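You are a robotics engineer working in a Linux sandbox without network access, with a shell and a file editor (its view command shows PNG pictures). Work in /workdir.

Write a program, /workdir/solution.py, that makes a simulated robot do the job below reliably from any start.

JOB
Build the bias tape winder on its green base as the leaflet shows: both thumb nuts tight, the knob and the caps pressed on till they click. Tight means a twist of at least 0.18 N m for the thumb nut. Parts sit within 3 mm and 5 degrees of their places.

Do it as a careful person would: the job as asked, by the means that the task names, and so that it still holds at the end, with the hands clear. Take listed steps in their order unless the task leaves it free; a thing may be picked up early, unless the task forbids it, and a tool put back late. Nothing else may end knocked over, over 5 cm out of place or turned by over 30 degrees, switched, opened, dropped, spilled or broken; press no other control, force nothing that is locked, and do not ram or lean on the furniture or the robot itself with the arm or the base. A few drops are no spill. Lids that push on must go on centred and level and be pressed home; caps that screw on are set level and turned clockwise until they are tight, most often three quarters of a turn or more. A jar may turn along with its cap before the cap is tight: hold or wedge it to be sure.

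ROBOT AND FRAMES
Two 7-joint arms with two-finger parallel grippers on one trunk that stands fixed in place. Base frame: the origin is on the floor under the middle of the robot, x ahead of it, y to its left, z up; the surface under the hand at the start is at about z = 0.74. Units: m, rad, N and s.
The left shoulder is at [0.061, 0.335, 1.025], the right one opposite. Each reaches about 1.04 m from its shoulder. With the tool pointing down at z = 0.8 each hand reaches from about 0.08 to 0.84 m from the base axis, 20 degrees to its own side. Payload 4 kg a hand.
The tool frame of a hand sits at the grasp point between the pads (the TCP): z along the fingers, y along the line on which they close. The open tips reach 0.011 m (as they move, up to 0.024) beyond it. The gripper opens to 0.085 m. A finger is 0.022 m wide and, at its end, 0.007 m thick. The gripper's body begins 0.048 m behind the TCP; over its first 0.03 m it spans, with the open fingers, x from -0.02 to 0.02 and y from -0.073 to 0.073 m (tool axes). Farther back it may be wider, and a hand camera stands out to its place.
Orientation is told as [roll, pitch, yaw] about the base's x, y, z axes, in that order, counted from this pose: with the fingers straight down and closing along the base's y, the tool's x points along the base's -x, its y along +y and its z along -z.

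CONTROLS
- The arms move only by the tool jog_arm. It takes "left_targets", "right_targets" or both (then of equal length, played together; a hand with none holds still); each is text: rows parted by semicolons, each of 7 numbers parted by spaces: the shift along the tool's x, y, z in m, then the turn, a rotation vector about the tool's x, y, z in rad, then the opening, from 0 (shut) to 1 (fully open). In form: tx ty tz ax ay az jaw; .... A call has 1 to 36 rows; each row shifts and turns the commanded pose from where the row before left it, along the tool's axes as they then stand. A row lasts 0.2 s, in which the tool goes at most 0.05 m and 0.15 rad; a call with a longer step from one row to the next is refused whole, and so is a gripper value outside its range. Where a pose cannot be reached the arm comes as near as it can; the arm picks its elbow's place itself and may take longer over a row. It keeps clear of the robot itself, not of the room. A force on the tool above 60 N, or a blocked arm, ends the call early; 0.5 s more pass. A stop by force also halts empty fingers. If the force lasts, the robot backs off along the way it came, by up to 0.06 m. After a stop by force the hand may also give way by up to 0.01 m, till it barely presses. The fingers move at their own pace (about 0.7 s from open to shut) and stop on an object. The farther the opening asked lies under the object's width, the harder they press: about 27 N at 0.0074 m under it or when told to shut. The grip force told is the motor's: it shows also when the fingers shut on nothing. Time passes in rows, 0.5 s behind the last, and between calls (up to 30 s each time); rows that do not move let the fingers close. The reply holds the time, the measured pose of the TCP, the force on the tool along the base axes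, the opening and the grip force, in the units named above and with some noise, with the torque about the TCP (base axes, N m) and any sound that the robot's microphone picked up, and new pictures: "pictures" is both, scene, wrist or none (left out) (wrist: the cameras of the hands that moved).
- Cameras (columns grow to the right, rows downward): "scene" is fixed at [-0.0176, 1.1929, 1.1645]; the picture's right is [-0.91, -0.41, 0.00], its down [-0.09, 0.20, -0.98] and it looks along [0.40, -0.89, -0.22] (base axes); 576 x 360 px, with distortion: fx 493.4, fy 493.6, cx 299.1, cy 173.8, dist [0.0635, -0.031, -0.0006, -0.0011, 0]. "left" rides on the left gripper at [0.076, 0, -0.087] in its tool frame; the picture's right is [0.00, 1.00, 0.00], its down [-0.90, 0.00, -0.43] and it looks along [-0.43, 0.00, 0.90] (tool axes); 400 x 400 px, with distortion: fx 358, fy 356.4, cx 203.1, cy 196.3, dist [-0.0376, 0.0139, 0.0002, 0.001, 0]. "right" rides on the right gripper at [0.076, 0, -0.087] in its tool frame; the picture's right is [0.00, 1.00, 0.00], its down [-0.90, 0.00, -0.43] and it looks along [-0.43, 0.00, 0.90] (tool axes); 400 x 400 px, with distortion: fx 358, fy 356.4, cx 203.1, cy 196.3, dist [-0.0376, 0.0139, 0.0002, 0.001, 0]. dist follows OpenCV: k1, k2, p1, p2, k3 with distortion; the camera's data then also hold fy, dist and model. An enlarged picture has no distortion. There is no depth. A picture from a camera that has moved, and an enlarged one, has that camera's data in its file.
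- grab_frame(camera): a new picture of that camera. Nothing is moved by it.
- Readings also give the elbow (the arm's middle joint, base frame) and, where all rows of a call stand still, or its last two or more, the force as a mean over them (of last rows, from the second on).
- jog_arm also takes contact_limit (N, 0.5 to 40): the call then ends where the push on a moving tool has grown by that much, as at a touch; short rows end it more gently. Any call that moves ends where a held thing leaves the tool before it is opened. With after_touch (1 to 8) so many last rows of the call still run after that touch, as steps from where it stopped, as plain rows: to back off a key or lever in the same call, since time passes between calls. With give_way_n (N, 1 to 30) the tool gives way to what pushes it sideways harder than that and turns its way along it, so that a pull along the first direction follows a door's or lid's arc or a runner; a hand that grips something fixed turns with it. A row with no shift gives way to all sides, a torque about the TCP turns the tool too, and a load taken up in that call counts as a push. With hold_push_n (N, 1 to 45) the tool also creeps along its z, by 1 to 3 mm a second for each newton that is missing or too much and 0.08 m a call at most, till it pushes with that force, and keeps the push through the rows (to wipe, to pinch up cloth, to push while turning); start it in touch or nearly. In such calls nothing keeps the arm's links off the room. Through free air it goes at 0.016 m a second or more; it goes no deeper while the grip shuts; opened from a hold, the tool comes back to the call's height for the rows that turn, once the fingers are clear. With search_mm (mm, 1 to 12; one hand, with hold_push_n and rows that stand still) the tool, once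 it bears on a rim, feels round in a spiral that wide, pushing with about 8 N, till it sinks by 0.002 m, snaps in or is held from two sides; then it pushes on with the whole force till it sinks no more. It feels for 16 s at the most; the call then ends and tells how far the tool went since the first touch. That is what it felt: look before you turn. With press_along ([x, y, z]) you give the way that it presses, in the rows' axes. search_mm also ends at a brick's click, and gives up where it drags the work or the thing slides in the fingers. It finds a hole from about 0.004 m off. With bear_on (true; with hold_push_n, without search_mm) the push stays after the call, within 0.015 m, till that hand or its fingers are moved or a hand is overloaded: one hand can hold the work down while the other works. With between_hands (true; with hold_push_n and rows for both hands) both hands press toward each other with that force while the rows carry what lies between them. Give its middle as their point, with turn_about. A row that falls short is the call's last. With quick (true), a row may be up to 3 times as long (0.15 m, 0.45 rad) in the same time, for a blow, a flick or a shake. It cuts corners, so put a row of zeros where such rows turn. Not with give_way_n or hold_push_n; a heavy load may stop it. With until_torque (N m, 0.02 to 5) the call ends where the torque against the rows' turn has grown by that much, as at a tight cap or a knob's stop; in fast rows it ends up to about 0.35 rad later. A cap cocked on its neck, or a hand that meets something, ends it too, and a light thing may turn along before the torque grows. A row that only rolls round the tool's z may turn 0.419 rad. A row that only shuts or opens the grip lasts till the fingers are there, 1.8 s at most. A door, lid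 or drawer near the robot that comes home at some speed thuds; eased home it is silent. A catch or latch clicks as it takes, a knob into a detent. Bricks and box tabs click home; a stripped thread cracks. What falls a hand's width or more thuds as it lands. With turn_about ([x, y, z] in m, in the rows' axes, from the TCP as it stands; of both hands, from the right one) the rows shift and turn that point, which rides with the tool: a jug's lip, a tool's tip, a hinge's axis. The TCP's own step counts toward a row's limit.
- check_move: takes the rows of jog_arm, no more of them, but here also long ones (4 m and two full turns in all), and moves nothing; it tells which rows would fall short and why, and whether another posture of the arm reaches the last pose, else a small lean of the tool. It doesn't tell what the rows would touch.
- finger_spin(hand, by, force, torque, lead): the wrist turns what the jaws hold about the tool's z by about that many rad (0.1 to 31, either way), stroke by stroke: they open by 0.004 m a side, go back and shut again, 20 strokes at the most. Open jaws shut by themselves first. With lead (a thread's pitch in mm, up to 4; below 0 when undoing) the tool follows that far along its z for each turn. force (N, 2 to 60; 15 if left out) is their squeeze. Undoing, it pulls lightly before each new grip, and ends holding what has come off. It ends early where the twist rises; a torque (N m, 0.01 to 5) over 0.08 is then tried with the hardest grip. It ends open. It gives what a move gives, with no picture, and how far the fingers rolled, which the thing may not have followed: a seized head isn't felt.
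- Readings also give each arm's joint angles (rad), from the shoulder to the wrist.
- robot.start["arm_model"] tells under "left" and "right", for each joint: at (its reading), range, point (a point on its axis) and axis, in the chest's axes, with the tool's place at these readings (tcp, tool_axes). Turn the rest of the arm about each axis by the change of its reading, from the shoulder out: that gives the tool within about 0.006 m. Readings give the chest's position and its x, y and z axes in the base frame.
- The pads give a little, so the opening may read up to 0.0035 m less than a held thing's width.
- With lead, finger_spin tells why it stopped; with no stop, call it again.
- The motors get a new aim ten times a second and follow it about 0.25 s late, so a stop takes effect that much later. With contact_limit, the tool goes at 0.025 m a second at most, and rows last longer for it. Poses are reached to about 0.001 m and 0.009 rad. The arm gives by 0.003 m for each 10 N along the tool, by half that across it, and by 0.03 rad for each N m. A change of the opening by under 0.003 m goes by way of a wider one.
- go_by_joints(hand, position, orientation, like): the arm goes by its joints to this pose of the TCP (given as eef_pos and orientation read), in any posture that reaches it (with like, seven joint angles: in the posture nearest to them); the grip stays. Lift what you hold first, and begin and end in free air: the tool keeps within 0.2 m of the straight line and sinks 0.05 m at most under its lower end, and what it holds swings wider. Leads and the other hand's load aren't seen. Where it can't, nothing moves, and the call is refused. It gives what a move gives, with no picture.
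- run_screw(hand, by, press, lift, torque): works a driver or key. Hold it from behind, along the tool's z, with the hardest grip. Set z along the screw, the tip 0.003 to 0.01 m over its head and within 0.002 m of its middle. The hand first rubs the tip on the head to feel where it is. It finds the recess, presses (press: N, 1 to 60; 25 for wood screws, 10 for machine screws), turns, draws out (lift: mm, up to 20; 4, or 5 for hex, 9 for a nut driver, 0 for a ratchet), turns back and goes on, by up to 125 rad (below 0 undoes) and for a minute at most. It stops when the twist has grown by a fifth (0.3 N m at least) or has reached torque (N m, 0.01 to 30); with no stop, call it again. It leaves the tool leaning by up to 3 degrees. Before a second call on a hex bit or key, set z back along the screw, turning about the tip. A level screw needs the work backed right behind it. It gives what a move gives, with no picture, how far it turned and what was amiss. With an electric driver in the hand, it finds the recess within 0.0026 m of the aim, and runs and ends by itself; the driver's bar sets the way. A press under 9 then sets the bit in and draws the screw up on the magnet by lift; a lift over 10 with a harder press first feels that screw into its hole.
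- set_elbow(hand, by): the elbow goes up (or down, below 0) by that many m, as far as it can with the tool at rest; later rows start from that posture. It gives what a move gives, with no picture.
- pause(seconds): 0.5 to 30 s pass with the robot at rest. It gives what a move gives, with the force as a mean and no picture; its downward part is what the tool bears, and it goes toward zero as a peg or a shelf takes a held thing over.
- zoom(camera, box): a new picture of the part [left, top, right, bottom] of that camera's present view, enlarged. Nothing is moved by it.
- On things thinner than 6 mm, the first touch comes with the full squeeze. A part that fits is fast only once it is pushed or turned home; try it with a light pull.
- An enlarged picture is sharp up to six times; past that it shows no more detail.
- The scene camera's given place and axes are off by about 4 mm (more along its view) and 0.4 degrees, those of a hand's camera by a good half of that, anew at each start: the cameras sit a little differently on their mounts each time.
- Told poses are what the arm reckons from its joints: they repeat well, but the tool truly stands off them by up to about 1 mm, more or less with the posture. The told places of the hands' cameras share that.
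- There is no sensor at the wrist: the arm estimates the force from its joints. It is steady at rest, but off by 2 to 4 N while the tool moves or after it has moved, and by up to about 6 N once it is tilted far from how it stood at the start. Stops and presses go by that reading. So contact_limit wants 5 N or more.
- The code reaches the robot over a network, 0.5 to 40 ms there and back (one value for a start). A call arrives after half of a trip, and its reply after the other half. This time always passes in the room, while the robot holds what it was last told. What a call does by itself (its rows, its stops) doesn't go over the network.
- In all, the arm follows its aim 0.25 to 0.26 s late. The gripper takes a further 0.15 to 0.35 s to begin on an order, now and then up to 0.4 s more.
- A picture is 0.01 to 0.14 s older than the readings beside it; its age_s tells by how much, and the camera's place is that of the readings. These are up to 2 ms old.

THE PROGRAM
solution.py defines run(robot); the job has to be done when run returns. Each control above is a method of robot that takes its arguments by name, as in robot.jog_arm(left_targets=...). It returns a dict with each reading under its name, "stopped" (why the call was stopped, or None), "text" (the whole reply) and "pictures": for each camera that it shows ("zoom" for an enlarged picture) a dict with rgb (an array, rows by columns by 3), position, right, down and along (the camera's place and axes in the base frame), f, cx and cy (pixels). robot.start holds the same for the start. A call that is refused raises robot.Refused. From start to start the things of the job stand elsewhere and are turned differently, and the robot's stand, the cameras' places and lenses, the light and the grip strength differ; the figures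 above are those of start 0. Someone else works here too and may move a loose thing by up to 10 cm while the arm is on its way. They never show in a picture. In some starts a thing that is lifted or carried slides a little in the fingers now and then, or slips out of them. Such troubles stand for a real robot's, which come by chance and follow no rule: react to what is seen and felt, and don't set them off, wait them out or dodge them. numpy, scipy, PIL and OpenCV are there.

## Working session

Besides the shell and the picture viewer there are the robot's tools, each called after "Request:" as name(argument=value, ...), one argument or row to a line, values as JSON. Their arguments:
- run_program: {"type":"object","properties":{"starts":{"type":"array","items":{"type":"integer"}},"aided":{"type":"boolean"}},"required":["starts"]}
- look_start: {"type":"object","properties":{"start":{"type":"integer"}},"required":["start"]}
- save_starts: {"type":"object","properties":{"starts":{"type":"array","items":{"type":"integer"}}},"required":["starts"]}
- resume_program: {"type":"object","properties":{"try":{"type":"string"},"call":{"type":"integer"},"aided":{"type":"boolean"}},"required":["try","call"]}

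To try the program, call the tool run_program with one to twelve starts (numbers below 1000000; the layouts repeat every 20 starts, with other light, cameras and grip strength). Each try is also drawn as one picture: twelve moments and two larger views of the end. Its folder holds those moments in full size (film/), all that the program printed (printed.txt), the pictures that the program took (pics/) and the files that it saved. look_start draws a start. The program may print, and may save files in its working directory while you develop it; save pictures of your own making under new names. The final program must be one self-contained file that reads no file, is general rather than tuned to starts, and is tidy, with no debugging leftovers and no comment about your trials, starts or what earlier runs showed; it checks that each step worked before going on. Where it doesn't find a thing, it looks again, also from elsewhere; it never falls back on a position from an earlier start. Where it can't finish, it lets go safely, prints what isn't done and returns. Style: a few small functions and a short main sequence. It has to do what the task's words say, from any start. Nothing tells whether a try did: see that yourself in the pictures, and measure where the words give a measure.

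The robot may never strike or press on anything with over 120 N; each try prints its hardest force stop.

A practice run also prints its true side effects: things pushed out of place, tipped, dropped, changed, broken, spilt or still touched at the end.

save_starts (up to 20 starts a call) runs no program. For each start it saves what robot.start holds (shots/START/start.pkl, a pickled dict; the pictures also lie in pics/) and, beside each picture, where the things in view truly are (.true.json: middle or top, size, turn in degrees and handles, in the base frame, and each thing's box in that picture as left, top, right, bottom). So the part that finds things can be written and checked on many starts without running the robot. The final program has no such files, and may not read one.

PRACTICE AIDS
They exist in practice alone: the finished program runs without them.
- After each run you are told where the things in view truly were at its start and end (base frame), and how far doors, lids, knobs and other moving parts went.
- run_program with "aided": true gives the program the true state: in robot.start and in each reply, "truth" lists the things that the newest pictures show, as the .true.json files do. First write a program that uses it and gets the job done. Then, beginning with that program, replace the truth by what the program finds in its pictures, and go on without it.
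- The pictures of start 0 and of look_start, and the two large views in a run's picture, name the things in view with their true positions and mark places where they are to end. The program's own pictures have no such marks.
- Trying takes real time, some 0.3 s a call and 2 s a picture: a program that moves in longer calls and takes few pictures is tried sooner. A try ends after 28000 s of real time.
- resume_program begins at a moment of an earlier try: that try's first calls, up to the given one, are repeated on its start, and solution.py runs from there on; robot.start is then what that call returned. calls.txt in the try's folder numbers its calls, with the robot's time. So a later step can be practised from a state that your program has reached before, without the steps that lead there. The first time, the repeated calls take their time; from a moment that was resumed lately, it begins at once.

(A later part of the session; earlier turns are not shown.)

Request:
run_program(
  starts=[0,2,4,7,8,9,10,11,12,16,18,19],
  aided=true,
)

```text
start 0: the program ran to its end; ended at 47 s after 28 calls; force stops 0; side effects: none; picture: runs/009_start0/film.png
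truly, at the start (base frame, m): thrust collar middle [0.398, 0.368, 0.745], turned -70.0 degrees; thrust collar middle [0.737, 0.205, 0.745], turned -124.0 degrees; thrust collar middle [0.36, 0.06, 0.745], turned -48.0 degrees; large gear middle [0.463, 0.217, 0.762], turned 104.0 degrees; idler gear middle [0.637, 0.156, 0.751], turned 45.0 degrees; small gear middle [0.337, 0.358, 0.762], turned -146.0 degrees; bridge pillar middle [0.343, 0.264, 0.756], turned 44.0 degrees; bridge pillar middle [0.549, 0.171, 0.756], turned -128.0 degrees; bridge plate middle [0.613, -0.08, 0.744], turned 61.0 degrees; crank arm middle [0.353, -0.031, 0.756], turned 52.0 degrees; lower reel flange middle [0.663, -0.414, 0.748], turned -167.0 degrees; reel core middle [0.611, -0.294, 0.752], turned -103.0 degrees; upper reel flange middle [0.463, -0.312, 0.748], turned 12.0 degrees; guide roller middle [0.379, -0.307, 0.756], turned 17.0 degrees; thumb nut middle [0.322, 0.131, 0.748], turned -155.0 degrees; thumb nut middle [0.336, -0.149, 0.748], turned 147.0 degrees
truly, at the end (base frame, m): thrust collar middle [0.398, 0.368, 0.745], turned -70.0 degrees; thrust collar middle [0.737, 0.205, 0.745], turned -124.0 degrees; thrust collar middle [0.36, 0.06, 0.745], turned -48.0 degrees; large gear middle [0.463, 0.217, 0.762], turned 104.0 degrees; idler gear middle [0.637, 0.156, 0.751], turned 45.0 degrees; small gear middle [0.337, 0.358, 0.762], turned -146.0 degrees; bridge pillar middle [0.343, 0.264, 0.756], turned 44.0 degrees; bridge pillar middle [0.549, 0.171, 0.756], turned -128.0 degrees; bridge plate middle [0.613, -0.08, 0.744], turned 61.0 degrees; crank arm middle [0.353, -0.031, 0.756], turned 52.0 degrees; lower reel flange middle [0.663, -0.414, 0.748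], turned -167.0 degrees; reel core middle [0.611, -0.294, 0.752], turned -103.0 degrees; upper reel flange middle [0.463, -0.312, 0.748], turned 12.0 degrees; guide roller middle [0.379, -0.307, 0.756], turned 17.0 degrees; thumb nut middle [0.322, 0.131, 0.748], turned -155.0 degrees; thumb nut middle [0.336, -0.149, 0.748], turned 147.0 degrees
0.46034738602574 -0.034850931356883275
[0.241, 0.707, -0.312, 1.073, -0.023, 1.272, 1.114] 12.9
[0.241, 0.705, -0.312, 1.077, -0.023, 1.269, 1.112]
 13.8 err [-0.19 -0.09  0.55] z 990.6 F [-1.7  2.4  2. ] gap 0.0851 0.0 ['left hand out of reach, approached as far as the arm can: row 1']
[-0.002, 0.684, -0.536, 1.18, 0.101, 1.244, 1.134] 35.8
[0.051, 0.663, -0.422, 1.185, 0.021, 1.241, 1.187]
 36.9 err [ 0.11 -0.56  0.05] z 990.0 F [-0.9 -1.8  1.3] gap 0.0851 0.0 ['right hand out of reach, approached as far as the arm can: row 1']

start 2: the program ran to its end; ended at 48 s after 28 calls; force stops 0; side effects: none; picture: runs/009_start2/film.png
truly, at the start (base frame, m): thrust collar middle [0.4, 0.09, 0.745], turned 52.0 degrees; thrust collar middle [0.478, 0.33, 0.745], turned -95.0 degrees; thrust collar middle [0.406, 0.453, 0.745], turned -145.0 degrees; large gear middle [0.613, 0.286, 0.762], turned -160.0 degrees; idler gear middle [0.827, 0.445, 0.751], turned 113.0 degrees; small gear middle [0.449, 0.396, 0.762], turned 11.0 degrees; bridge pillar middle [0.598, 0.43, 0.756], turned 59.0 degrees; bridge pillar middle [0.581, 0.366, 0.756], turned 87.0 degrees; bridge plate middle [0.709, 0.121, 0.744], turned -91.0 degrees; crank arm middle [0.403, 0.249, 0.756], turned 1.0 degrees; lower reel flange middle [0.401, -0.273, 0.748], turned -121.0 degrees; reel core middle [0.539, -0.326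, 0.752], turned -95.0 degrees; upper reel flange middle [0.727, -0.193, 0.748], turned -1.0 degrees; guide roller middle [0.632, -0.3, 0.756], turned 52.0 degrees; thumb nut middle [0.447, -0.037, 0.748], turned 83.0 degrees; thumb nut middle [0.521, -0.18, 0.748], turned -165.0 degrees
truly, at the end (base frame, m): thrust collar middle [0.4, 0.09, 0.745], turned 52.0 degrees; thrust collar middle [0.478, 0.33, 0.745], turned -95.0 degrees; thrust collar middle [0.406, 0.453, 0.745], turned -145.0 degrees; large gear middle [0.613, 0.286, 0.762], turned -160.0 degrees; idler gear middle [0.827, 0.445, 0.751], turned 113.0 degrees; small gear middle [0.449, 0.396, 0.762], turned 11.0 degrees; bridge pillar middle [0.598, 0.43, 0.756], turned 59.0 degrees; bridge pillar middle [0.581, 0.366, 0.756], turned 87.0 degrees; bridge plate middle [0.709, 0.121, 0.744], turned -91.0 degrees; crank arm middle [0.403, 0.249, 0.756], turned 1.0 degrees; lower reel flange middle [0.401, -0.273, 0.748], turned -121.0 degrees; reel core middle [0.539, -0.326, 0.752], turned -95.0 degrees; upper reel flange middle [0.727, -0.193, 0.748], turned -1.0 degrees; guide roller middle [0.632, -0.3, 0.756], turned 52.0 degrees; thumb nut middle [0.447, -0.037, 0.748], turned 83.0 degrees; thumb nut middle [0.521, -0.18, 0.748], turned -165.0 degrees
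0.5597169557297927 0.06430872261106851
 6.2 err [0. 0. 0.] z 1000.8 F [-2.7 -0.4 -0.3] gap 0.0851 0.1 ['left hand out of reach, approached as far as the arm can: row 13 (row 13: joint 4 at its end (1 is at the shoulder); short by 0.017 m and 0.07 rad)']
[-0.012, 0.979, -0.74, 0.654, 0.367, 1.543, 1.154] 12.5
[0.145, 0.897, -0.131, 0.674, -0.141, 1.52, 1.349]
 14.5 err [ 0.09 -0.27  0.27] z 989.9 F [0.3 0.  0.3] gap 0.0851 0.2 ['left hand out of reach, approached as far as the arm can: row 1']
 30.9 err [0. 0. 0.] z 991.1 F [-0.3 -0.6 -1.1] gap 0.0851 0.0 ['right hand out of reach, approached as far as the arm can: row 11 (row 11: joint 4 at its end (1 is at the shoulder); short by 0.018 m and 0.017 rad)']
[0.37, 1.07, -0.017, 0.304, -0.218, 1.674, 1.159] 37.8
[0.37, 1.068, -0.017, 0.307, -0.218, 1.67, 1.159]
 38.6 err [ 0.26 -0.17 -0.3 ] z 989.3 F [-0.7 -0.6 -0.2] gap 0.0851 0.0 ['right hand out of reach, approached as far as the arm can: row 1']

start 4: the program ran to its end; ended at 48 s after 28 calls; force stops 0; side effects: none; picture: runs/009_start4/film.png
truly, at the start (base frame, m): thrust collar middle [0.464, 0.483, 0.745], turned -110.0 degrees; thrust collar middle [0.36, 0.491, 0.745], turned 32.0 degrees; thrust collar middle [0.516, 0.463, 0.745], turned 30.0 degrees; large gear middle [0.493, 0.33, 0.762], turned 88.0 degrees; idler gear middle [0.668, 0.215, 0.751], turned 89.0 degrees; small gear middle [0.407, 0.203, 0.762], turned -109.0 degrees; bridge pillar middle [0.404, 0.274, 0.756], turned 179.0 degrees; bridge pillar middle [0.687, 0.344, 0.756], turned 73.0 degrees; bridge plate middle [0.716, -0.203, 0.744], turned 89.0 degrees; crank arm middle [0.412, 0.027, 0.756], turned 104.0 degrees; lower reel flange middle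 [0.46, -0.215, 0.748], turned -91.0 degrees; reel core middle [0.653, 0.036, 0.752], turned -167.0 degrees; upper reel flange middle [0.622, -0.235, 0.748], turned -83.0 degrees; guide roller middle [0.466, -0.123, 0.756], turned 30.0 degrees; thumb nut middle [0.364, 0.135, 0.748], turned 26.0 degrees; thumb nut middle [0.359, -0.068, 0.748], turned -35.0 degrees
truly, at the end (base frame, m): thrust collar middle [0.464, 0.483, 0.745], turned -110.0 degrees; thrust collar middle [0.36, 0.491, 0.745], turned 32.0 degrees; thrust collar middle [0.516, 0.463, 0.745], turned 30.0 degrees; large gear middle [0.493, 0.33, 0.762], turned 88.0 degrees; idler gear middle [0.668, 0.215, 0.751], turned 89.0 degrees; small gear middle [0.407, 0.203, 0.762], turned -109.0 degrees; bridge pillar middle [0.404, 0.274, 0.756], turned 179.0 degrees; bridge pillar middle [0.687, 0.344, 0.756], turned 73.0 degrees; bridge plate middle [0.716, -0.203, 0.744], turned 89.0 degrees; crank arm middle [0.412, 0.027, 0.756], turned 104.0 degrees; lower reel flange middle [0.46, -0.215, 0.748], turned -91.0 degrees; reel core middle [0.653, 0.036, 0.752], turned -167.0 degrees; upper reel flange middle [0.622, -0.235, 0.748], turned -83.0 degrees; guide roller middle [0.466, -0.123, 0.756], turned 30.0 degrees; thumb nut middle [0.364, 0.135, 0.748], turned 26.0 degrees; thumb nut middle [0.359, -0.068, 0.748], turned -35.0 degrees
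0.5113685337374584 0.06619185771710076
[2.885, -0.948, 1.99, 1.009, 0.632, 1.454, 0.955] 12.7
[3.047, -0.791, 2.543, 1.0, 0.178, 1.363, 1.21]
 14.6 err [ 0.17 -0.54  0.45] z 990.5 F [0.6 0.6 1.5] gap 0.0852 0.0 ['left hand out of reach, approached as far as the arm can: row 1']
[0.258, 0.901, -0.459, 0.726, 0.14, 1.442, 1.03] 36.9
[0.309, 0.878, -0.288, 0.735, -0.002, 1.435, 1.089]
 38.1 err [-0.83  0.13  0.38] z 990.5 F [-0.3  0.3 -0.3] gap 0.0852 0.0 ['right hand out of reach, approached as far as the arm can: row 1']

start 7: the program ran to its end; ended at 46 s after 28 calls; force stops 0; side effects: none; picture: runs/009_start7/film.png
truly, at the start (base frame, m): thrust collar middle [0.395, 0.438, 0.745], turned 162.0 degrees; thrust collar middle [0.314, 0.5, 0.745], turned -164.0 degrees; thrust collar middle [0.341, 0.291, 0.745], turned 29.0 degrees; large gear middle [0.441, 0.329, 0.762], turned 99.0 degrees; idler gear middle [0.649, 0.424, 0.751], turned -106.0 degrees; small gear middle [0.542, 0.382, 0.762], turned -180.0 degrees; bridge pillar middle [0.574, 0.291, 0.756], turned -149.0 degrees; bridge pillar middle [0.563, 0.106, 0.756], turned 168.0 degrees; bridge plate middle [0.662, 0.061, 0.744], turned 83.0 degrees; crank arm middle [0.355, 0.035, 0.756], turned -3.0 degrees; lower reel flange middle [0.377, -0.26, 0.748], turned -25.0 degrees; reel core middle [0.501, -0.155, 0.752], turned 103.0 degrees; upper reel flange middle [0.626, -0.175, 0.748], turned -159.0 degrees; guide roller middle [0.522, -0.312, 0.756], turned -35.0 degrees; thumb nut middle [0.351, 0.356, 0.748], turned 145.0 degrees; thumb nut middle [0.56, -0.007, 0.748], turned 76.0 degrees
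truly, at the end (base frame, m): thrust collar middle [0.395, 0.438, 0.745], turned 162.0 degrees; thrust collar middle [0.314, 0.5, 0.745], turned -164.0 degrees; thrust collar middle [0.341, 0.291, 0.745], turned 29.0 degrees; large gear middle [0.441, 0.329, 0.762], turned 99.0 degrees; idler gear middle [0.649, 0.424, 0.751], turned -106.0 degrees; small gear middle [0.542, 0.382, 0.762], turned -180.0 degrees; bridge pillar middle [0.574, 0.291, 0.756], turned -149.0 degrees; bridge pillar middle [0.563, 0.106, 0.756], turned 168.0 degrees; bridge plate middle [0.662, 0.061, 0.744], turned 83.0 degrees; crank arm middle [0.355, 0.035, 0.756], turned -3.0 degrees; lower reel flange middle [0.377, -0.26, 0.748], turned -25.0 degrees; reel core middle [0.501, -0.155, 0.752], turned 103.0 degrees; upper reel flange middle [0.626, -0.175, 0.748], turned -159.0 degrees; guide roller middle [0.522, -0.312, 0.756], turned -35.0 degrees; thumb nut middle [0.351, 0.356, 0.748], turned 145.0 degrees; thumb nut middle [0.56, -0.007, 0.748], turned 76.0 degrees
0.46169451644157694 0.1146696528987493
[-0.358, 0.799, -1.033, 1.232, 0.456, 1.318, 1.011] 12.4
[-0.07, 0.616, -0.356, 1.248, -0.044, 1.25, 1.36]
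 14.5 err [-0.25  0.62  0.68] z 990.7 F [0.5 0.4 0. ] gap 0.0853 0.1 ['left hand out of reach, approached as far as the arm can: row 1']
[0.447, 0.796, -0.155, 0.881, -0.105, 1.344, 1.038] 35.8
[0.447, 0.794, -0.155, 0.883, -0.105, 1.342, 1.038]
 36.7 err [-0.02 -0.43 -0.45] z 989.3 F [ 0.8 -0.5 -0.4] gap 0.0853 0.0 ['right hand out of reach, approached as far as the arm can: row 1']

start 8: the program ran to its end; ended at 49 s after 28 calls; force stops 0; side effects: none; picture: runs/009_start8/film.png
truly, at the start (base frame, m): thrust collar middle [0.74, 0.428, 0.745], turned 149.0 degrees; thrust collar middle [0.489, 0.366, 0.745], turned 44.0 degrees; thrust collar middle [0.728, 0.089, 0.745], turned -4.0 degrees; large gear middle [0.483, 0.282, 0.762], turned 85.0 degrees; idler gear middle [0.833, 0.305, 0.751], turned 47.0 degrees; small gear middle [0.579, 0.31, 0.762], turned -53.0 degrees; bridge pillar middle [0.537, 0.443, 0.756], turned 178.0 degrees; bridge pillar middle [0.679, 0.267, 0.756], turned -50.0 degrees; bridge plate middle [0.667, 0.002, 0.744], turned -94.0 degrees; crank arm middle [0.432, -0.051, 0.756], turned -149.0 degrees; lower reel flange middle [0.493, -0.362, 0.748], turned 13.0 degrees; reel core middle [0.815, -0.355, 0.752], turned -63.0 degrees; upper reel flange middle [0.76, -0.164, 0.748], turned 92.0 degrees; guide roller middle [0.69, -0.251, 0.756], turned 39.0 degrees; thumb nut middle [0.648, 0.388, 0.748], turned 160.0 degrees; thumb nut middle [0.432, 0.12, 0.748], turned 63.0 degrees
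truly, at the end (base frame, m): thrust collar middle [0.74, 0.428, 0.745], turned 149.0 degrees; thrust collar middle [0.489, 0.366, 0.745], turned 44.0 degrees; thrust collar middle [0.728, 0.089, 0.745], turned -4.0 degrees; large gear middle [0.483, 0.282, 0.762], turned 85.0 degrees; idler gear middle [0.833, 0.305, 0.751], turned 47.0 degrees; small gear middle [0.579, 0.31, 0.762], turned -53.0 degrees; bridge pillar middle [0.537, 0.443, 0.756], turned 178.0 degrees; bridge pillar middle [0.679, 0.267, 0.756], turned -50.0 degrees; bridge plate middle [0.667, 0.002, 0.744], turned -94.0 degrees; crank arm middle [0.432, -0.051, 0.756], turned -149.0 degrees; lower reel flange middle [0.493, -0.362, 0.748], turned 13.0 degrees; reel core middle [0.815, -0.355, 0.752], turned -63.0 degrees; upper reel flange middle [0.76, -0.164, 0.748], turned 92.0 degrees; guide roller middle [0.69, -0.251, 0.756], turned 39.0 degrees; thumb nut middle [0.648, 0.388, 0.748], turned 160.0 degrees; thumb nut middle [0.432, 0.12, 0.748], turned 63.0 degrees
0.5568247755621989 0.01375045336839563
 6.8 err [0. 0. 0.] z 994.8 F [0.4 0.1 0. ] gap 0.0853 0.1 ['left hand out of reach, approached as far as the arm can: row 14 (row 14: joint 4 at its end (1 is at the shoulder); short by 0.026 m and 0.105 rad)']
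[0.197, 0.937, -0.243, 0.604, -0.042, 1.534, 1.236] 13.5
[0.197, 0.935, -0.243, 0.606, -0.042, 1.531, 1.236]
 14.4 err [-0.22  0.03  0.27] z 990.3 F [ 0.4 -0.7  1.2] gap 0.0853 0.1 ['left hand out of reach, approached as far as the arm can: row 1']
 30.9 err [0. 0. 0.] z 990.8 F [-0.8  1.2  0.9] gap 0.0853 0.1 ['right hand out of reach, approached as far as the arm can: row 11 (row 11: joint 4 at its end (1 is at the shoulder); short by 0.015 m and 0.017 rad)']
[0.218, 0.979, -0.354, 0.536, 0.063, 1.553, 1.169] 37.7
[0.283, 0.958, -0.082, 0.543, -0.168, 1.557, 1.243]
 39.0 err [ 0.52  0.43 -0.2 ] z 989.5 F [-0.5 -0.2  0.1] gap 0.0853 0.0 ['right hand out of reach, approached as far as the arm can: row 1']

start 9: the program ran to its end; ended at 48 s after 28 calls; force stops 0; side effects: none; picture: runs/009_start9/film.png
truly, at the start (base frame, m): thrust collar middle [0.713, 0.406, 0.745], turned 82.0 degrees; thrust collar middle [0.561, 0.369, 0.745], turned 136.0 degrees; thrust collar middle [0.467, 0.39, 0.745], turned 155.0 degrees; large gear middle [0.441, 0.278, 0.762], turned -77.0 degrees; idler gear middle [0.58, 0.275, 0.751], turned 54.0 degrees; small gear middle [0.395, 0.402, 0.762], turned 138.0 degrees; bridge pillar middle [0.312, 0.101, 0.756], turned 3.0 degrees; bridge pillar middle [0.467, 0.438, 0.756], turned 16.0 degrees; bridge plate middle [0.653, 0.013, 0.744], turned -99.0 degrees; crank arm middle [0.371, 0.011, 0.756], turned 115.0 degrees; lower reel flange middle [0.488, -0.227, 0.748], turned -102.0 degrees; reel core middle [0.468, -0.347, 0.752], turned -14.0 degrees; upper reel flange middle [0.672, -0.361, 0.748], turned 33.0 degrees; guide roller middle [0.702, -0.247, 0.756], turned -63.0 degrees; thumb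 nut middle [0.337, 0.291, 0.748], turned -28.0 degrees; thumb nut middle [0.359, 0.124, 0.748], turned -92.0 degrees
truly, at the end (base frame, m): thrust collar middle [0.713, 0.406, 0.745], turned 82.0 degrees; thrust collar middle [0.561, 0.369, 0.745], turned 136.0 degrees; thrust collar middle [0.467, 0.39, 0.745], turned 155.0 degrees; large gear middle [0.441, 0.278, 0.762], turned -77.0 degrees; idler gear middle [0.58, 0.275, 0.751], turned 54.0 degrees; small gear middle [0.395, 0.402, 0.762], turned 138.0 degrees; bridge pillar middle [0.312, 0.101, 0.756], turned 3.0 degrees; bridge pillar middle [0.467, 0.438, 0.756], turned 16.0 degrees; bridge plate middle [0.653, 0.013, 0.744], turned -99.0 degrees; crank arm middle [0.371, 0.011, 0.756], turned 115.0 degrees; lower reel flange middle [0.488, -0.227, 0.748], turned -102.0 degrees; reel core middle [0.468, -0.347, 0.752], turned -14.0 degrees; upper reel flange middle [0.672, -0.361, 0.748], turned 33.0 degrees; guide roller middle [0.702, -0.247, 0.756], turned -63.0 degrees; thumb nut middle [0.337, 0.291, 0.748], turned -28.0 degrees; thumb nut middle [0.359, 0.124, 0.748], turned -92.0 degrees
0.45935119741229585 0.05671655419275514
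[-0.171, 0.749, -0.838, 1.203, 0.323, 1.271, 1.012] 12.7
[0.017, 0.646, -0.41, 1.215, 0.005, 1.237, 1.229]
 14.4 err [-0.49 -0.14 -0.12] z 989.6 F [ 0.3 -0.2 -1. ] gap 0.0852 0.1 ['left hand out of reach, approached as far as the arm can: row 1']
[0.201, 0.756, -0.501, 1.033, 0.127, 1.281, 0.984] 36.8
[0.241, 0.738, -0.403, 1.037, 0.052, 1.278, 1.028]
 37.9 err [0.11 0.11 0.75] z 990.9 F [-0.4  1.2 -0.9] gap 0.0852 0.1 ['right hand out of reach, approached as far as the arm can: row 1']

start 10: the program ran to its end; ended at 48 s after 28 calls; force stops 0; side effects: none; picture: runs/009_start10/film.png
truly, at the start (base frame, m): thrust collar middle [0.346, 0.29, 0.745], turned 179.0 degrees; thrust collar middle [0.616, -0.119, 0.745], turned 60.0 degrees; thrust collar middle [0.385, 0.282, 0.745], turned 60.0 degrees; large gear middle [0.553, 0.163, 0.762], turned 141.0 degrees; idler gear middle [0.685, 0.168, 0.751], turned -55.0 degrees; small gear middle [0.442, 0.289, 0.762], turned -95.0 degrees; bridge pillar middle [0.346, 0.095, 0.756], turned -25.0 degrees; bridge pillar middle [0.506, 0.26, 0.756], turned -48.0 degrees; bridge plate middle [0.686, -0.077, 0.744], turned -90.0 degrees; crank arm middle [0.41, -0.084, 0.756], turned -11.0 degrees; lower reel flange middle [0.43, -0.383, 0.748], turned 86.0 degrees; reel core middle [0.41, -0.513, 0.752], turned 71.0 degrees; upper reel flange middle [0.573, -0.388, 0.748], turned -122.0 degrees; guide roller middle [0.557, -0.282, 0.756], turned 159.0 degrees; thumb nut middle [0.425, -0.142, 0.748], turned -2.0 degrees; thumb nut middle [0.406, 0.102, 0.748], turned -67.0 degrees
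truly, at the end (base frame, m): thrust collar middle [0.346, 0.29, 0.745], turned 179.0 degrees; thrust collar middle [0.616, -0.119, 0.745], turned 60.0 degrees; thrust collar middle [0.385, 0.282, 0.745], turned 60.0 degrees; large gear middle [0.553, 0.163, 0.762], turned 141.0 degrees; idler gear middle [0.685, 0.168, 0.751], turned -55.0 degrees; small gear middle [0.442, 0.289, 0.762], turned -95.0 degrees; bridge pillar middle [0.346, 0.095, 0.756], turned -25.0 degrees; bridge pillar middle [0.506, 0.26, 0.756], turned -48.0 degrees; bridge plate middle [0.686, -0.077, 0.744], turned -90.0 degrees; crank arm middle [0.41, -0.084, 0.756], turned -11.0 degrees; lower reel flange middle [0.43, -0.383, 0.748], turned 86.0 degrees; reel core middle [0.41, -0.513, 0.752], turned 71.0 degrees; upper reel flange middle [0.573, -0.388, 0.748], turned -122.0 degrees; guide roller middle [0.557, -0.282, 0.756], turned 159.0 degrees; thumb nut middle [0.425, -0.142, 0.748], turned -2.0 degrees; thumb nut middle [0.406, 0.102, 0.748], turned -67.0 degrees
0.5054496682417565 -0.08198343770312227
[0.202, 0.963, -0.794, 0.712, 0.431, 1.471, 0.892] 12.8
[0.332, 0.883, -0.302, 0.728, 0.014, 1.429, 1.059]
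 14.5 err [-0.16  0.09  0.02] z 990.2 F [-0.3  0.5 -2. ] gap 0.0852 0.1 ['left hand out of reach, approached as far as the arm can: row 1']
[-0.134, 0.817, -0.735, 1.012, 0.284, 1.363, 1.126] 36.2
[0.058, 0.728, -0.248, 1.026, -0.082, 1.342, 1.342]
 37.9 err [ 0.26 -0.59  0.  ] z 989.9 F [-0.6 -1.  -1. ] gap 0.0852 0.1 ['right hand out of reach, approached as far as the arm can: row 1']

start 11: the program ran to its end; ended at 48 s after 28 calls; force stops 0; side effects: none; picture: runs/009_start11/film.png
truly, at the start (base frame, m): thrust collar middle [0.4, 0.266, 0.745], turned -16.0 degrees; thrust collar middle [0.45, 0.477, 0.745], turned 161.0 degrees; thrust collar middle [0.655, 0.413, 0.745], turned -169.0 degrees; large gear middle [0.424, 0.365, 0.762], turned 159.0 degrees; idler gear middle [0.757, 0.376, 0.751], turned 92.0 degrees; small gear middle [0.61, 0.215, 0.762], turned 74.0 degrees; bridge pillar middle [0.337, 0.221, 0.756], turned 128.0 degrees; bridge pillar middle [0.642, 0.303, 0.756], turned -9.0 degrees; bridge plate middle [0.706, 0.077, 0.744], turned 102.0 degrees; crank arm middle [0.421, 0.125, 0.756], turned 87.0 degrees; lower reel flange middle [0.463, -0.155, 0.748], turned 42.0 degrees; reel core middle [0.46, -0.277, 0.752], turned 105.0 degrees; upper reel flange middle [0.617, -0.266, 0.748], turned 70.0 degrees; guide roller middle [0.683, -0.154, 0.756], turned -155.0 degrees; thumb nut middle [0.617, 0.116, 0.748], turned 176.0 degrees; thumb nut middle [0.592, -0.009, 0.748], turned -177.0 degrees
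truly, at the end (base frame, m): thrust collar middle [0.4, 0.266, 0.745], turned -16.0 degrees; thrust collar middle [0.45, 0.477, 0.745], turned 161.0 degrees; thrust collar middle [0.655, 0.413, 0.745], turned -169.0 degrees; large gear middle [0.424, 0.365, 0.762], turned 159.0 degrees; idler gear middle [0.757, 0.376, 0.751], turned 92.0 degrees; small gear middle [0.61, 0.215, 0.762], turned 74.0 degrees; bridge pillar middle [0.337, 0.221, 0.756], turned 128.0 degrees; bridge pillar middle [0.642, 0.303, 0.756], turned -9.0 degrees; bridge plate middle [0.706, 0.077, 0.744], turned 102.0 degrees; crank arm middle [0.421, 0.125, 0.756], turned 87.0 degrees; lower reel flange middle [0.463, -0.155, 0.748], turned 42.0 degrees; reel core middle [0.46, -0.277, 0.752], turned 105.0 degrees; upper reel flange middle [0.617, -0.266, 0.748], turned 70.0 degrees; guide roller middle [0.683, -0.154, 0.756], turned -155.0 degrees; thumb nut middle [0.617, 0.116, 0.748], turned 176.0 degrees; thumb nut middle [0.592, -0.009, 0.748], turned -177.0 degrees
0.5079054929048975 0.06540155364727286
[-0.176, 0.918, -1.033, 0.981, 0.546, 1.429, 0.969] 12.5
[0.155, 0.731, -0.103, 1.004, -0.176, 1.358, 1.374]
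 15.1 err [-0.6  -0.53 -1.05] z 988.5 F [-2.2 -1.5  0.9] gap 0.0851 0.0 ['left hand out of reach, approached as far as the arm can: row 1']
[0.311, 0.862, -0.267, 0.766, -0.023, 1.414, 1.098] 37.3
[0.311, 0.859, -0.267, 0.77, -0.023, 1.412, 1.096]
 38.2 err [-0.15 -0.53  0.32] z 990.3 F [ 0.1 -0.5 -1.8] gap 0.0851 0.1 ['right hand out of reach, approached as far as the arm can: row 1']

start 12: the program ran to its end; ended at 47 s after 28 calls; force stops 0; side effects: none; picture: runs/009_start12/film.png
truly, at the start (base frame, m): thrust collar middle [0.586, 0.396, 0.745], turned 1.0 degrees; thrust collar middle [0.679, 0.35, 0.745], turned 98.0 degrees; thrust collar middle [0.4, 0.275, 0.745], turned -142.0 degrees; large gear middle [0.596, 0.299, 0.762], turned -93.0 degrees; idler gear middle [0.399, 0.145, 0.751], turned 31.0 degrees; small gear middle [0.689, 0.432, 0.762], turned -2.0 degrees; bridge pillar middle [0.706, 0.225, 0.756], turned -31.0 degrees; bridge pillar middle [0.704, 0.097, 0.756], turned 165.0 degrees; bridge plate middle [0.652, 0.06, 0.744], turned -90.0 degrees; crank arm middle [0.588, 0.097, 0.756], turned 112.0 degrees; lower reel flange middle [0.553, -0.195, 0.748], turned 177.0 degrees; reel core middle [0.554, -0.348, 0.752], turned 143.0 degrees; upper reel flange middle [0.702, -0.2, 0.748], turned 27.0 degrees; guide roller middle [0.712, -0.006, 0.756], turned -145.0 degrees; thumb nut middle [0.393, 0.022, 0.748], turned -128.0 degrees; thumb nut middle [0.396, 0.327, 0.748], turned -52.0 degrees
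truly, at the end (base frame, m): thrust collar middle [0.586, 0.396, 0.745], turned 1.0 degrees; thrust collar middle [0.679, 0.35, 0.745], turned 98.0 degrees; thrust collar middle [0.4, 0.275, 0.745], turned -142.0 degrees; large gear middle [0.596, 0.299, 0.762], turned -93.0 degrees; idler gear middle [0.399, 0.145, 0.751], turned 31.0 degrees; small gear middle [0.689, 0.432, 0.762], turned -2.0 degrees; bridge pillar middle [0.706, 0.225, 0.756], turned -31.0 degrees; bridge pillar middle [0.704, 0.097, 0.756], turned 165.0 degrees; bridge plate middle [0.652, 0.06, 0.744], turned -90.0 degrees; crank arm middle [0.588, 0.097, 0.756], turned 112.0 degrees; lower reel flange middle [0.553, -0.195, 0.748], turned 177.0 degrees; reel core middle [0.554, -0.348, 0.752], turned 143.0 degrees; upper reel flange middle [0.702, -0.2, 0.748], turned 27.0 degrees; guide roller middle [0.712, -0.006, 0.756], turned -145.0 degrees; thumb nut middle [0.393, 0.022, 0.748], turned -128.0 degrees; thumb nut middle [0.396, 0.327, 0.748], turned -52.0 degrees
0.5078596684138589 0.06485312537818633
[0.068, 0.752, -0.302, 0.988, -0.037, 1.356, 1.292] 12.4
[0.208, 0.726, 0.019, 1.002, -0.264, 1.372, 1.422]
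 13.8 err [-0.29  0.09  0.52] z 990.6 F [ 0.2 -0.8  1.2] gap 0.0852 0.0 ['left hand out of reach, approached as far as the arm can: row 1']
[0.318, 0.86, -0.246, 0.768, -0.038, 1.414, 1.107] 36.3
[0.318, 0.859, -0.246, 0.77, -0.038, 1.414, 1.107]
 37.2 err [ 0.03 -0.51 -0.02] z 989.7 F [-0.1  1.2 -1.1] gap 0.0852 0.1 ['right hand out of reach, approached as far as the arm can: row 1']

start 16: the program ran to its end; ended at 35 s after 28 calls; force stops 0; side effects: none; picture: runs/009_start16/film.png
truly, at the start (base frame, m): thrust collar middle [0.748, 0.376, 0.745], turned 124.0 degrees; thrust collar middle [0.744, 0.49, 0.745], turned -65.0 degrees; thrust collar middle [0.599, 0.331, 0.745], turned -27.0 degrees; large gear middle [0.553, 0.428, 0.762], turned -94.0 degrees; idler gear middle [0.828, 0.424, 0.751], turned 34.0 degrees; small gear middle [0.494, 0.336, 0.762], turned 92.0 degrees; bridge pillar middle [0.46, 0.476, 0.756], turned 17.0 degrees; bridge pillar middle [0.445, 0.526, 0.756], turned 172.0 degrees; bridge plate middle [0.711, 0.175, 0.744], turned -75.0 degrees; crank arm middle [0.415, 0.333, 0.756], turned -74.0 degrees; lower reel flange middle [0.469, -0.172, 0.748], turned 136.0 degrees; reel core middle [0.437, 0.047, 0.752], turned 84.0 degrees; upper reel flange middle [0.723, -0.102, 0.748], turned -90.0 degrees; guide roller middle [0.537, -0.303, 0.756], turned 61.0 degrees; thumb nut middle [0.45, 0.246, 0.748], turned 112.0 degrees; thumb nut middle [0.429, 0.113, 0.748], turned -158.0 degrees
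truly, at the end (base frame, m): thrust collar middle [0.748, 0.376, 0.745], turned 124.0 degrees; thrust collar middle [0.744, 0.49, 0.745], turned -65.0 degrees; thrust collar middle [0.599, 0.331, 0.745], turned -27.0 degrees; large gear middle [0.553, 0.428, 0.762], turned -94.0 degrees; idler gear middle [0.828, 0.424, 0.751], turned 34.0 degrees; small gear middle [0.494, 0.336, 0.762], turned 92.0 degrees; bridge pillar middle [0.46, 0.476, 0.756], turned 17.0 degrees; bridge pillar middle [0.445, 0.526, 0.756], turned 172.0 degrees; bridge plate middle [0.711, 0.175, 0.744], turned -75.0 degrees; crank arm middle [0.415, 0.333, 0.756], turned -74.0 degrees; lower reel flange middle [0.469, -0.172, 0.748], turned 136.0 degrees; reel core middle [0.437, 0.047, 0.752], turned 84.0 degrees; upper reel flange middle [0.723, -0.102, 0.748], turned -90.0 degrees; thumb nut middle [0.45, 0.246, 0.748], turned 112.0 degrees; thumb nut middle [0.429, 0.113, 0.748], turned -158.0 degrees; crank knob middle [0.425, 0.161, 0.759], turned -179.0 degrees
0.5545984315831012 0.11444054650358176
 5.3 err [0. 0. 0.] z 1064.5 F [-1.6 -0.7  0.9] gap 0.0853 0.0 ['left hand out of reach, approached as far as the arm can: row 7 (row 7: joint 6, 7 at its end (1 is at the shoulder); short by 0.024 m and 0.105 rad)']
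 6.0 err [0. 0. 0.] z 1061.8 F [-0.1 -1.3  0.5] gap 0.0853 0.0 ['left hand out of reach, approached as far as the arm can: row 1 (row 1: joint 6, 7 at its end (1 is at the shoulder); short by 0.009 m and 0.087 rad)']
 6.8 err [0. 0. 0.] z 1060.8 F [-0.4 -1.4  0.3] gap 0.0853 0.1 ['left hand out of reach, approached as far as the arm can: row 1 (row 1: joint 6, 7 at its end (1 is at the shoulder); short by 0.025 m and 0.105 rad)']
 7.6 err [0. 0. 0.] z 1059.8 F [-1.1 -1.1  0.6] gap 0.0853 0.1 ['left hand out of reach, approached as far as the arm can: row 1 (row 1: joint 6, 7 at its end (1 is at the shoulder); short by 0.026 m and 0.105 rad)']
[0.48, 0.967, 1.726, 1.119, -1.058, 2.051, -3.061] 7.6
[0.48, 0.967, 1.726, 1.119, -1.058, 2.051, -3.061]
 8.5 err [0.  0.1 0. ] z 1059.8 F [-1.2 -1.1  0.6] gap 0.0853 0.1 ['left hand out of reach, approached as far as the arm can: row 1']
 19.8 err [0. 0. 0.] z 991.3 F [-0.3 -2.2  0. ] gap 0.0853 0.1 ['right hand out of reach, approached as far as the arm can: row 10 (row 10: joint 4 at its end (1 is at the shoulder); short by 0.014 m and 0.017 rad)']
[0.449, 1.175, 0.204, 0.059, -0.442, 1.787, 1.063] 27.6
[0.447, 1.176, 0.204, 0.058, -0.442, 1.789, 1.065]
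 28.5 err [-2.87 -0.29 -0.6 ] z 989.4 F [ 0.1 -2.9  1. ] gap 0.0853 0.1 ['right hand out of reach, approached as far as the arm can: row 1']

start 18: the program ran to its end; ended at 48 s after 28 calls; force stops 0; side effects: none; picture: runs/009_start18/film.png
truly, at the start (base frame, m): thrust collar middle [0.366, -0.072, 0.745], turned 162.0 degrees; thrust collar middle [0.475, 0.227, 0.745], turned -42.0 degrees; thrust collar middle [0.346, 0.194, 0.745], turned 74.0 degrees; large gear middle [0.511, 0.14, 0.762], turned 169.0 degrees; idler gear middle [0.698, 0.18, 0.751], turned 28.0 degrees; small gear middle [0.421, 0.248, 0.762], turned 77.0 degrees; bridge pillar middle [0.613, 0.175, 0.756], turned -45.0 degrees; bridge pillar middle [0.548, 0.308, 0.756], turned 168.0 degrees; bridge plate middle [0.636, -0.126, 0.744], turned -83.0 degrees; crank arm middle [0.332, -0.306, 0.756], turned 121.0 degrees; lower reel flange middle [0.394, -0.508, 0.748], turned 53.0 degrees; reel core middle [0.429, -0.298, 0.752], turned 167.0 degrees; upper reel flange middle [0.561, -0.407, 0.748], turned -35.0 degrees; guide roller middle [0.656, -0.513, 0.756], turned 49.0 degrees; thumb nut middle [0.413, 0.075, 0.748], turned 36.0 degrees; thumb nut middle [0.428, -0.075, 0.748], turned 161.0 degrees
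truly, at the end (base frame, m): thrust collar middle [0.366, -0.072, 0.745], turned 162.0 degrees; thrust collar middle [0.475, 0.227, 0.745], turned -42.0 degrees; thrust collar middle [0.346, 0.194, 0.745], turned 74.0 degrees; large gear middle [0.511, 0.14, 0.762], turned 169.0 degrees; idler gear middle [0.698, 0.18, 0.751], turned 28.0 degrees; small gear middle [0.421, 0.248, 0.762], turned 77.0 degrees; bridge pillar middle [0.613, 0.175, 0.756], turned -45.0 degrees; bridge pillar middle [0.548, 0.308, 0.756], turned 168.0 degrees; bridge plate middle [0.636, -0.126, 0.744], turned -83.0 degrees; crank arm middle [0.332, -0.306, 0.756], turned 121.0 degrees; lower reel flange middle [0.394, -0.508, 0.748], turned 53.0 degrees; reel core middle [0.429, -0.298, 0.752], turned 167.0 degrees; upper reel flange middle [0.561, -0.407, 0.748], turned -35.0 degrees; guide roller middle [0.656, -0.513, 0.756], turned 49.0 degrees; thumb nut middle [0.413, 0.075, 0.748], turned 36.0 degrees; thumb nut middle [0.428, -0.075, 0.748], turned 161.0 degrees
0.5105032580285 -0.08457226577183598
[0.405, 0.885, -0.079, 0.695, -0.164, 1.454, 1.129] 12.9
[0.405, 0.883, -0.079, 0.698, -0.162, 1.45, 1.129]
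 13.8 err [-0.05  0.33  0.3 ] z 990.2 F [1.2 0.5 0.8] gap 0.0851 0.0 ['left hand out of reach, approached as far as the arm can: row 1']
[-0.176, 0.871, -0.887, 0.979, 0.414, 1.408, 1.072] 36.3
[0.017, 0.75, -0.337, 0.997, -0.016, 1.36, 1.314]
 38.2 err [-0.3  -0.32  0.3 ] z 990.3 F [-0.7 -2.8 -0.2] gap 0.0851 0.0 ['right hand out of reach, approached as far as the arm can: row 1']

start 19: the program ran to its end; ended at 47 s after 28 calls; force stops 0; side effects: none; picture: runs/009_start19/film.png
truly, at the start (base frame, m): thrust collar middle [0.725, 0.227, 0.745], turned 176.0 degrees; thrust collar middle [0.497, 0.185, 0.745], turned 103.0 degrees; thrust collar middle [0.378, 0.367, 0.745], turned -53.0 degrees; large gear middle [0.411, 0.211, 0.762], turned 90.0 degrees; idler gear middle [0.306, 0.28, 0.751], turned 94.0 degrees; small gear middle [0.615, 0.273, 0.762], turned 93.0 degrees; bridge pillar middle [0.372, 0.065, 0.756], turned 64.0 degrees; bridge pillar middle [0.53, 0.267, 0.756], turned 119.0 degrees; bridge plate middle [0.601, 0.015, 0.744], turned -110.0 degrees; crank arm middle [0.353, -0.004, 0.756], turned -139.0 degrees; lower reel flange middle [0.423, -0.287, 0.748], turned -78.0 degrees; reel core middle [0.383, -0.421, 0.752], turned 32.0 degrees; upper reel flange middle [0.626, -0.32, 0.748], turned -100.0 degrees; guide roller middle [0.331, -0.107, 0.756], turned 38.0 degrees; thumb nut middle [0.503, 0.321, 0.748], turned -101.0 degrees; thumb nut middle [0.315, 0.146, 0.748], turned 64.0 degrees
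truly, at the end (base frame, m): thrust collar middle [0.725, 0.227, 0.745], turned 176.0 degrees; thrust collar middle [0.497, 0.185, 0.745], turned 103.0 degrees; thrust collar middle [0.378, 0.367, 0.745], turned -53.0 degrees; large gear middle [0.411, 0.211, 0.762], turned 90.0 degrees; idler gear middle [0.306, 0.28, 0.751], turned 94.0 degrees; small gear middle [0.615, 0.273, 0.762], turned 93.0 degrees; bridge pillar middle [0.372, 0.065, 0.756], turned 64.0 degrees; bridge pillar middle [0.53, 0.267, 0.756], turned 119.0 degrees; bridge plate middle [0.601, 0.015, 0.744], turned -110.0 degrees; crank arm middle [0.353, -0.004, 0.756], turned -139.0 degrees; lower reel flange middle [0.423, -0.287, 0.748], turned -78.0 degrees; reel core middle [0.383, -0.421, 0.752], turned 32.0 degrees; upper reel flange middle [0.626, -0.32, 0.748], turned -100.0 degrees; guide roller middle [0.331, -0.107, 0.756], turned 38.0 degrees; thumb nut middle [0.503, 0.321, 0.748], turned -101.0 degrees; thumb nut middle [0.315, 0.146, 0.748], turned 64.0 degrees
0.46223825873727026 -0.03483868529137742
[0.253, 0.709, -0.281, 1.066, -0.044, 1.274, 1.122] 12.9
[0.253, 0.707, -0.281, 1.07, -0.044, 1.272, 1.122]
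 13.8 err [ 0.2   0.38 -0.2 ] z 989.7 F [-0.4 -0.8 -0.3] gap 0.0851 0.0 ['left hand out of reach, approached as far as the arm can: row 1']
[0.066, 0.67, -0.401, 1.166, 0.014, 1.257, 1.196] 36.0
[0.166, 0.644, -0.201, 1.175, -0.124, 1.26, 1.288]
 37.2 err [-0.38 -0.07 -0.18] z 989.7 F [-1.9  1.2 -2.4] gap 0.0851 0.1 ['right hand out of reach, approached as far as the arm can: row 1']
```

```bash
cd /workdir; ls runs
```

```text
002_start0
003_start0
004_start2
005_start5
006_start5
007_start5
008_start5
009_start0
009_start10
009_start11
009_start12
009_start16
009_start18
009_start19
009_start2
009_start4
009_start7
009_start8
009_start9
```

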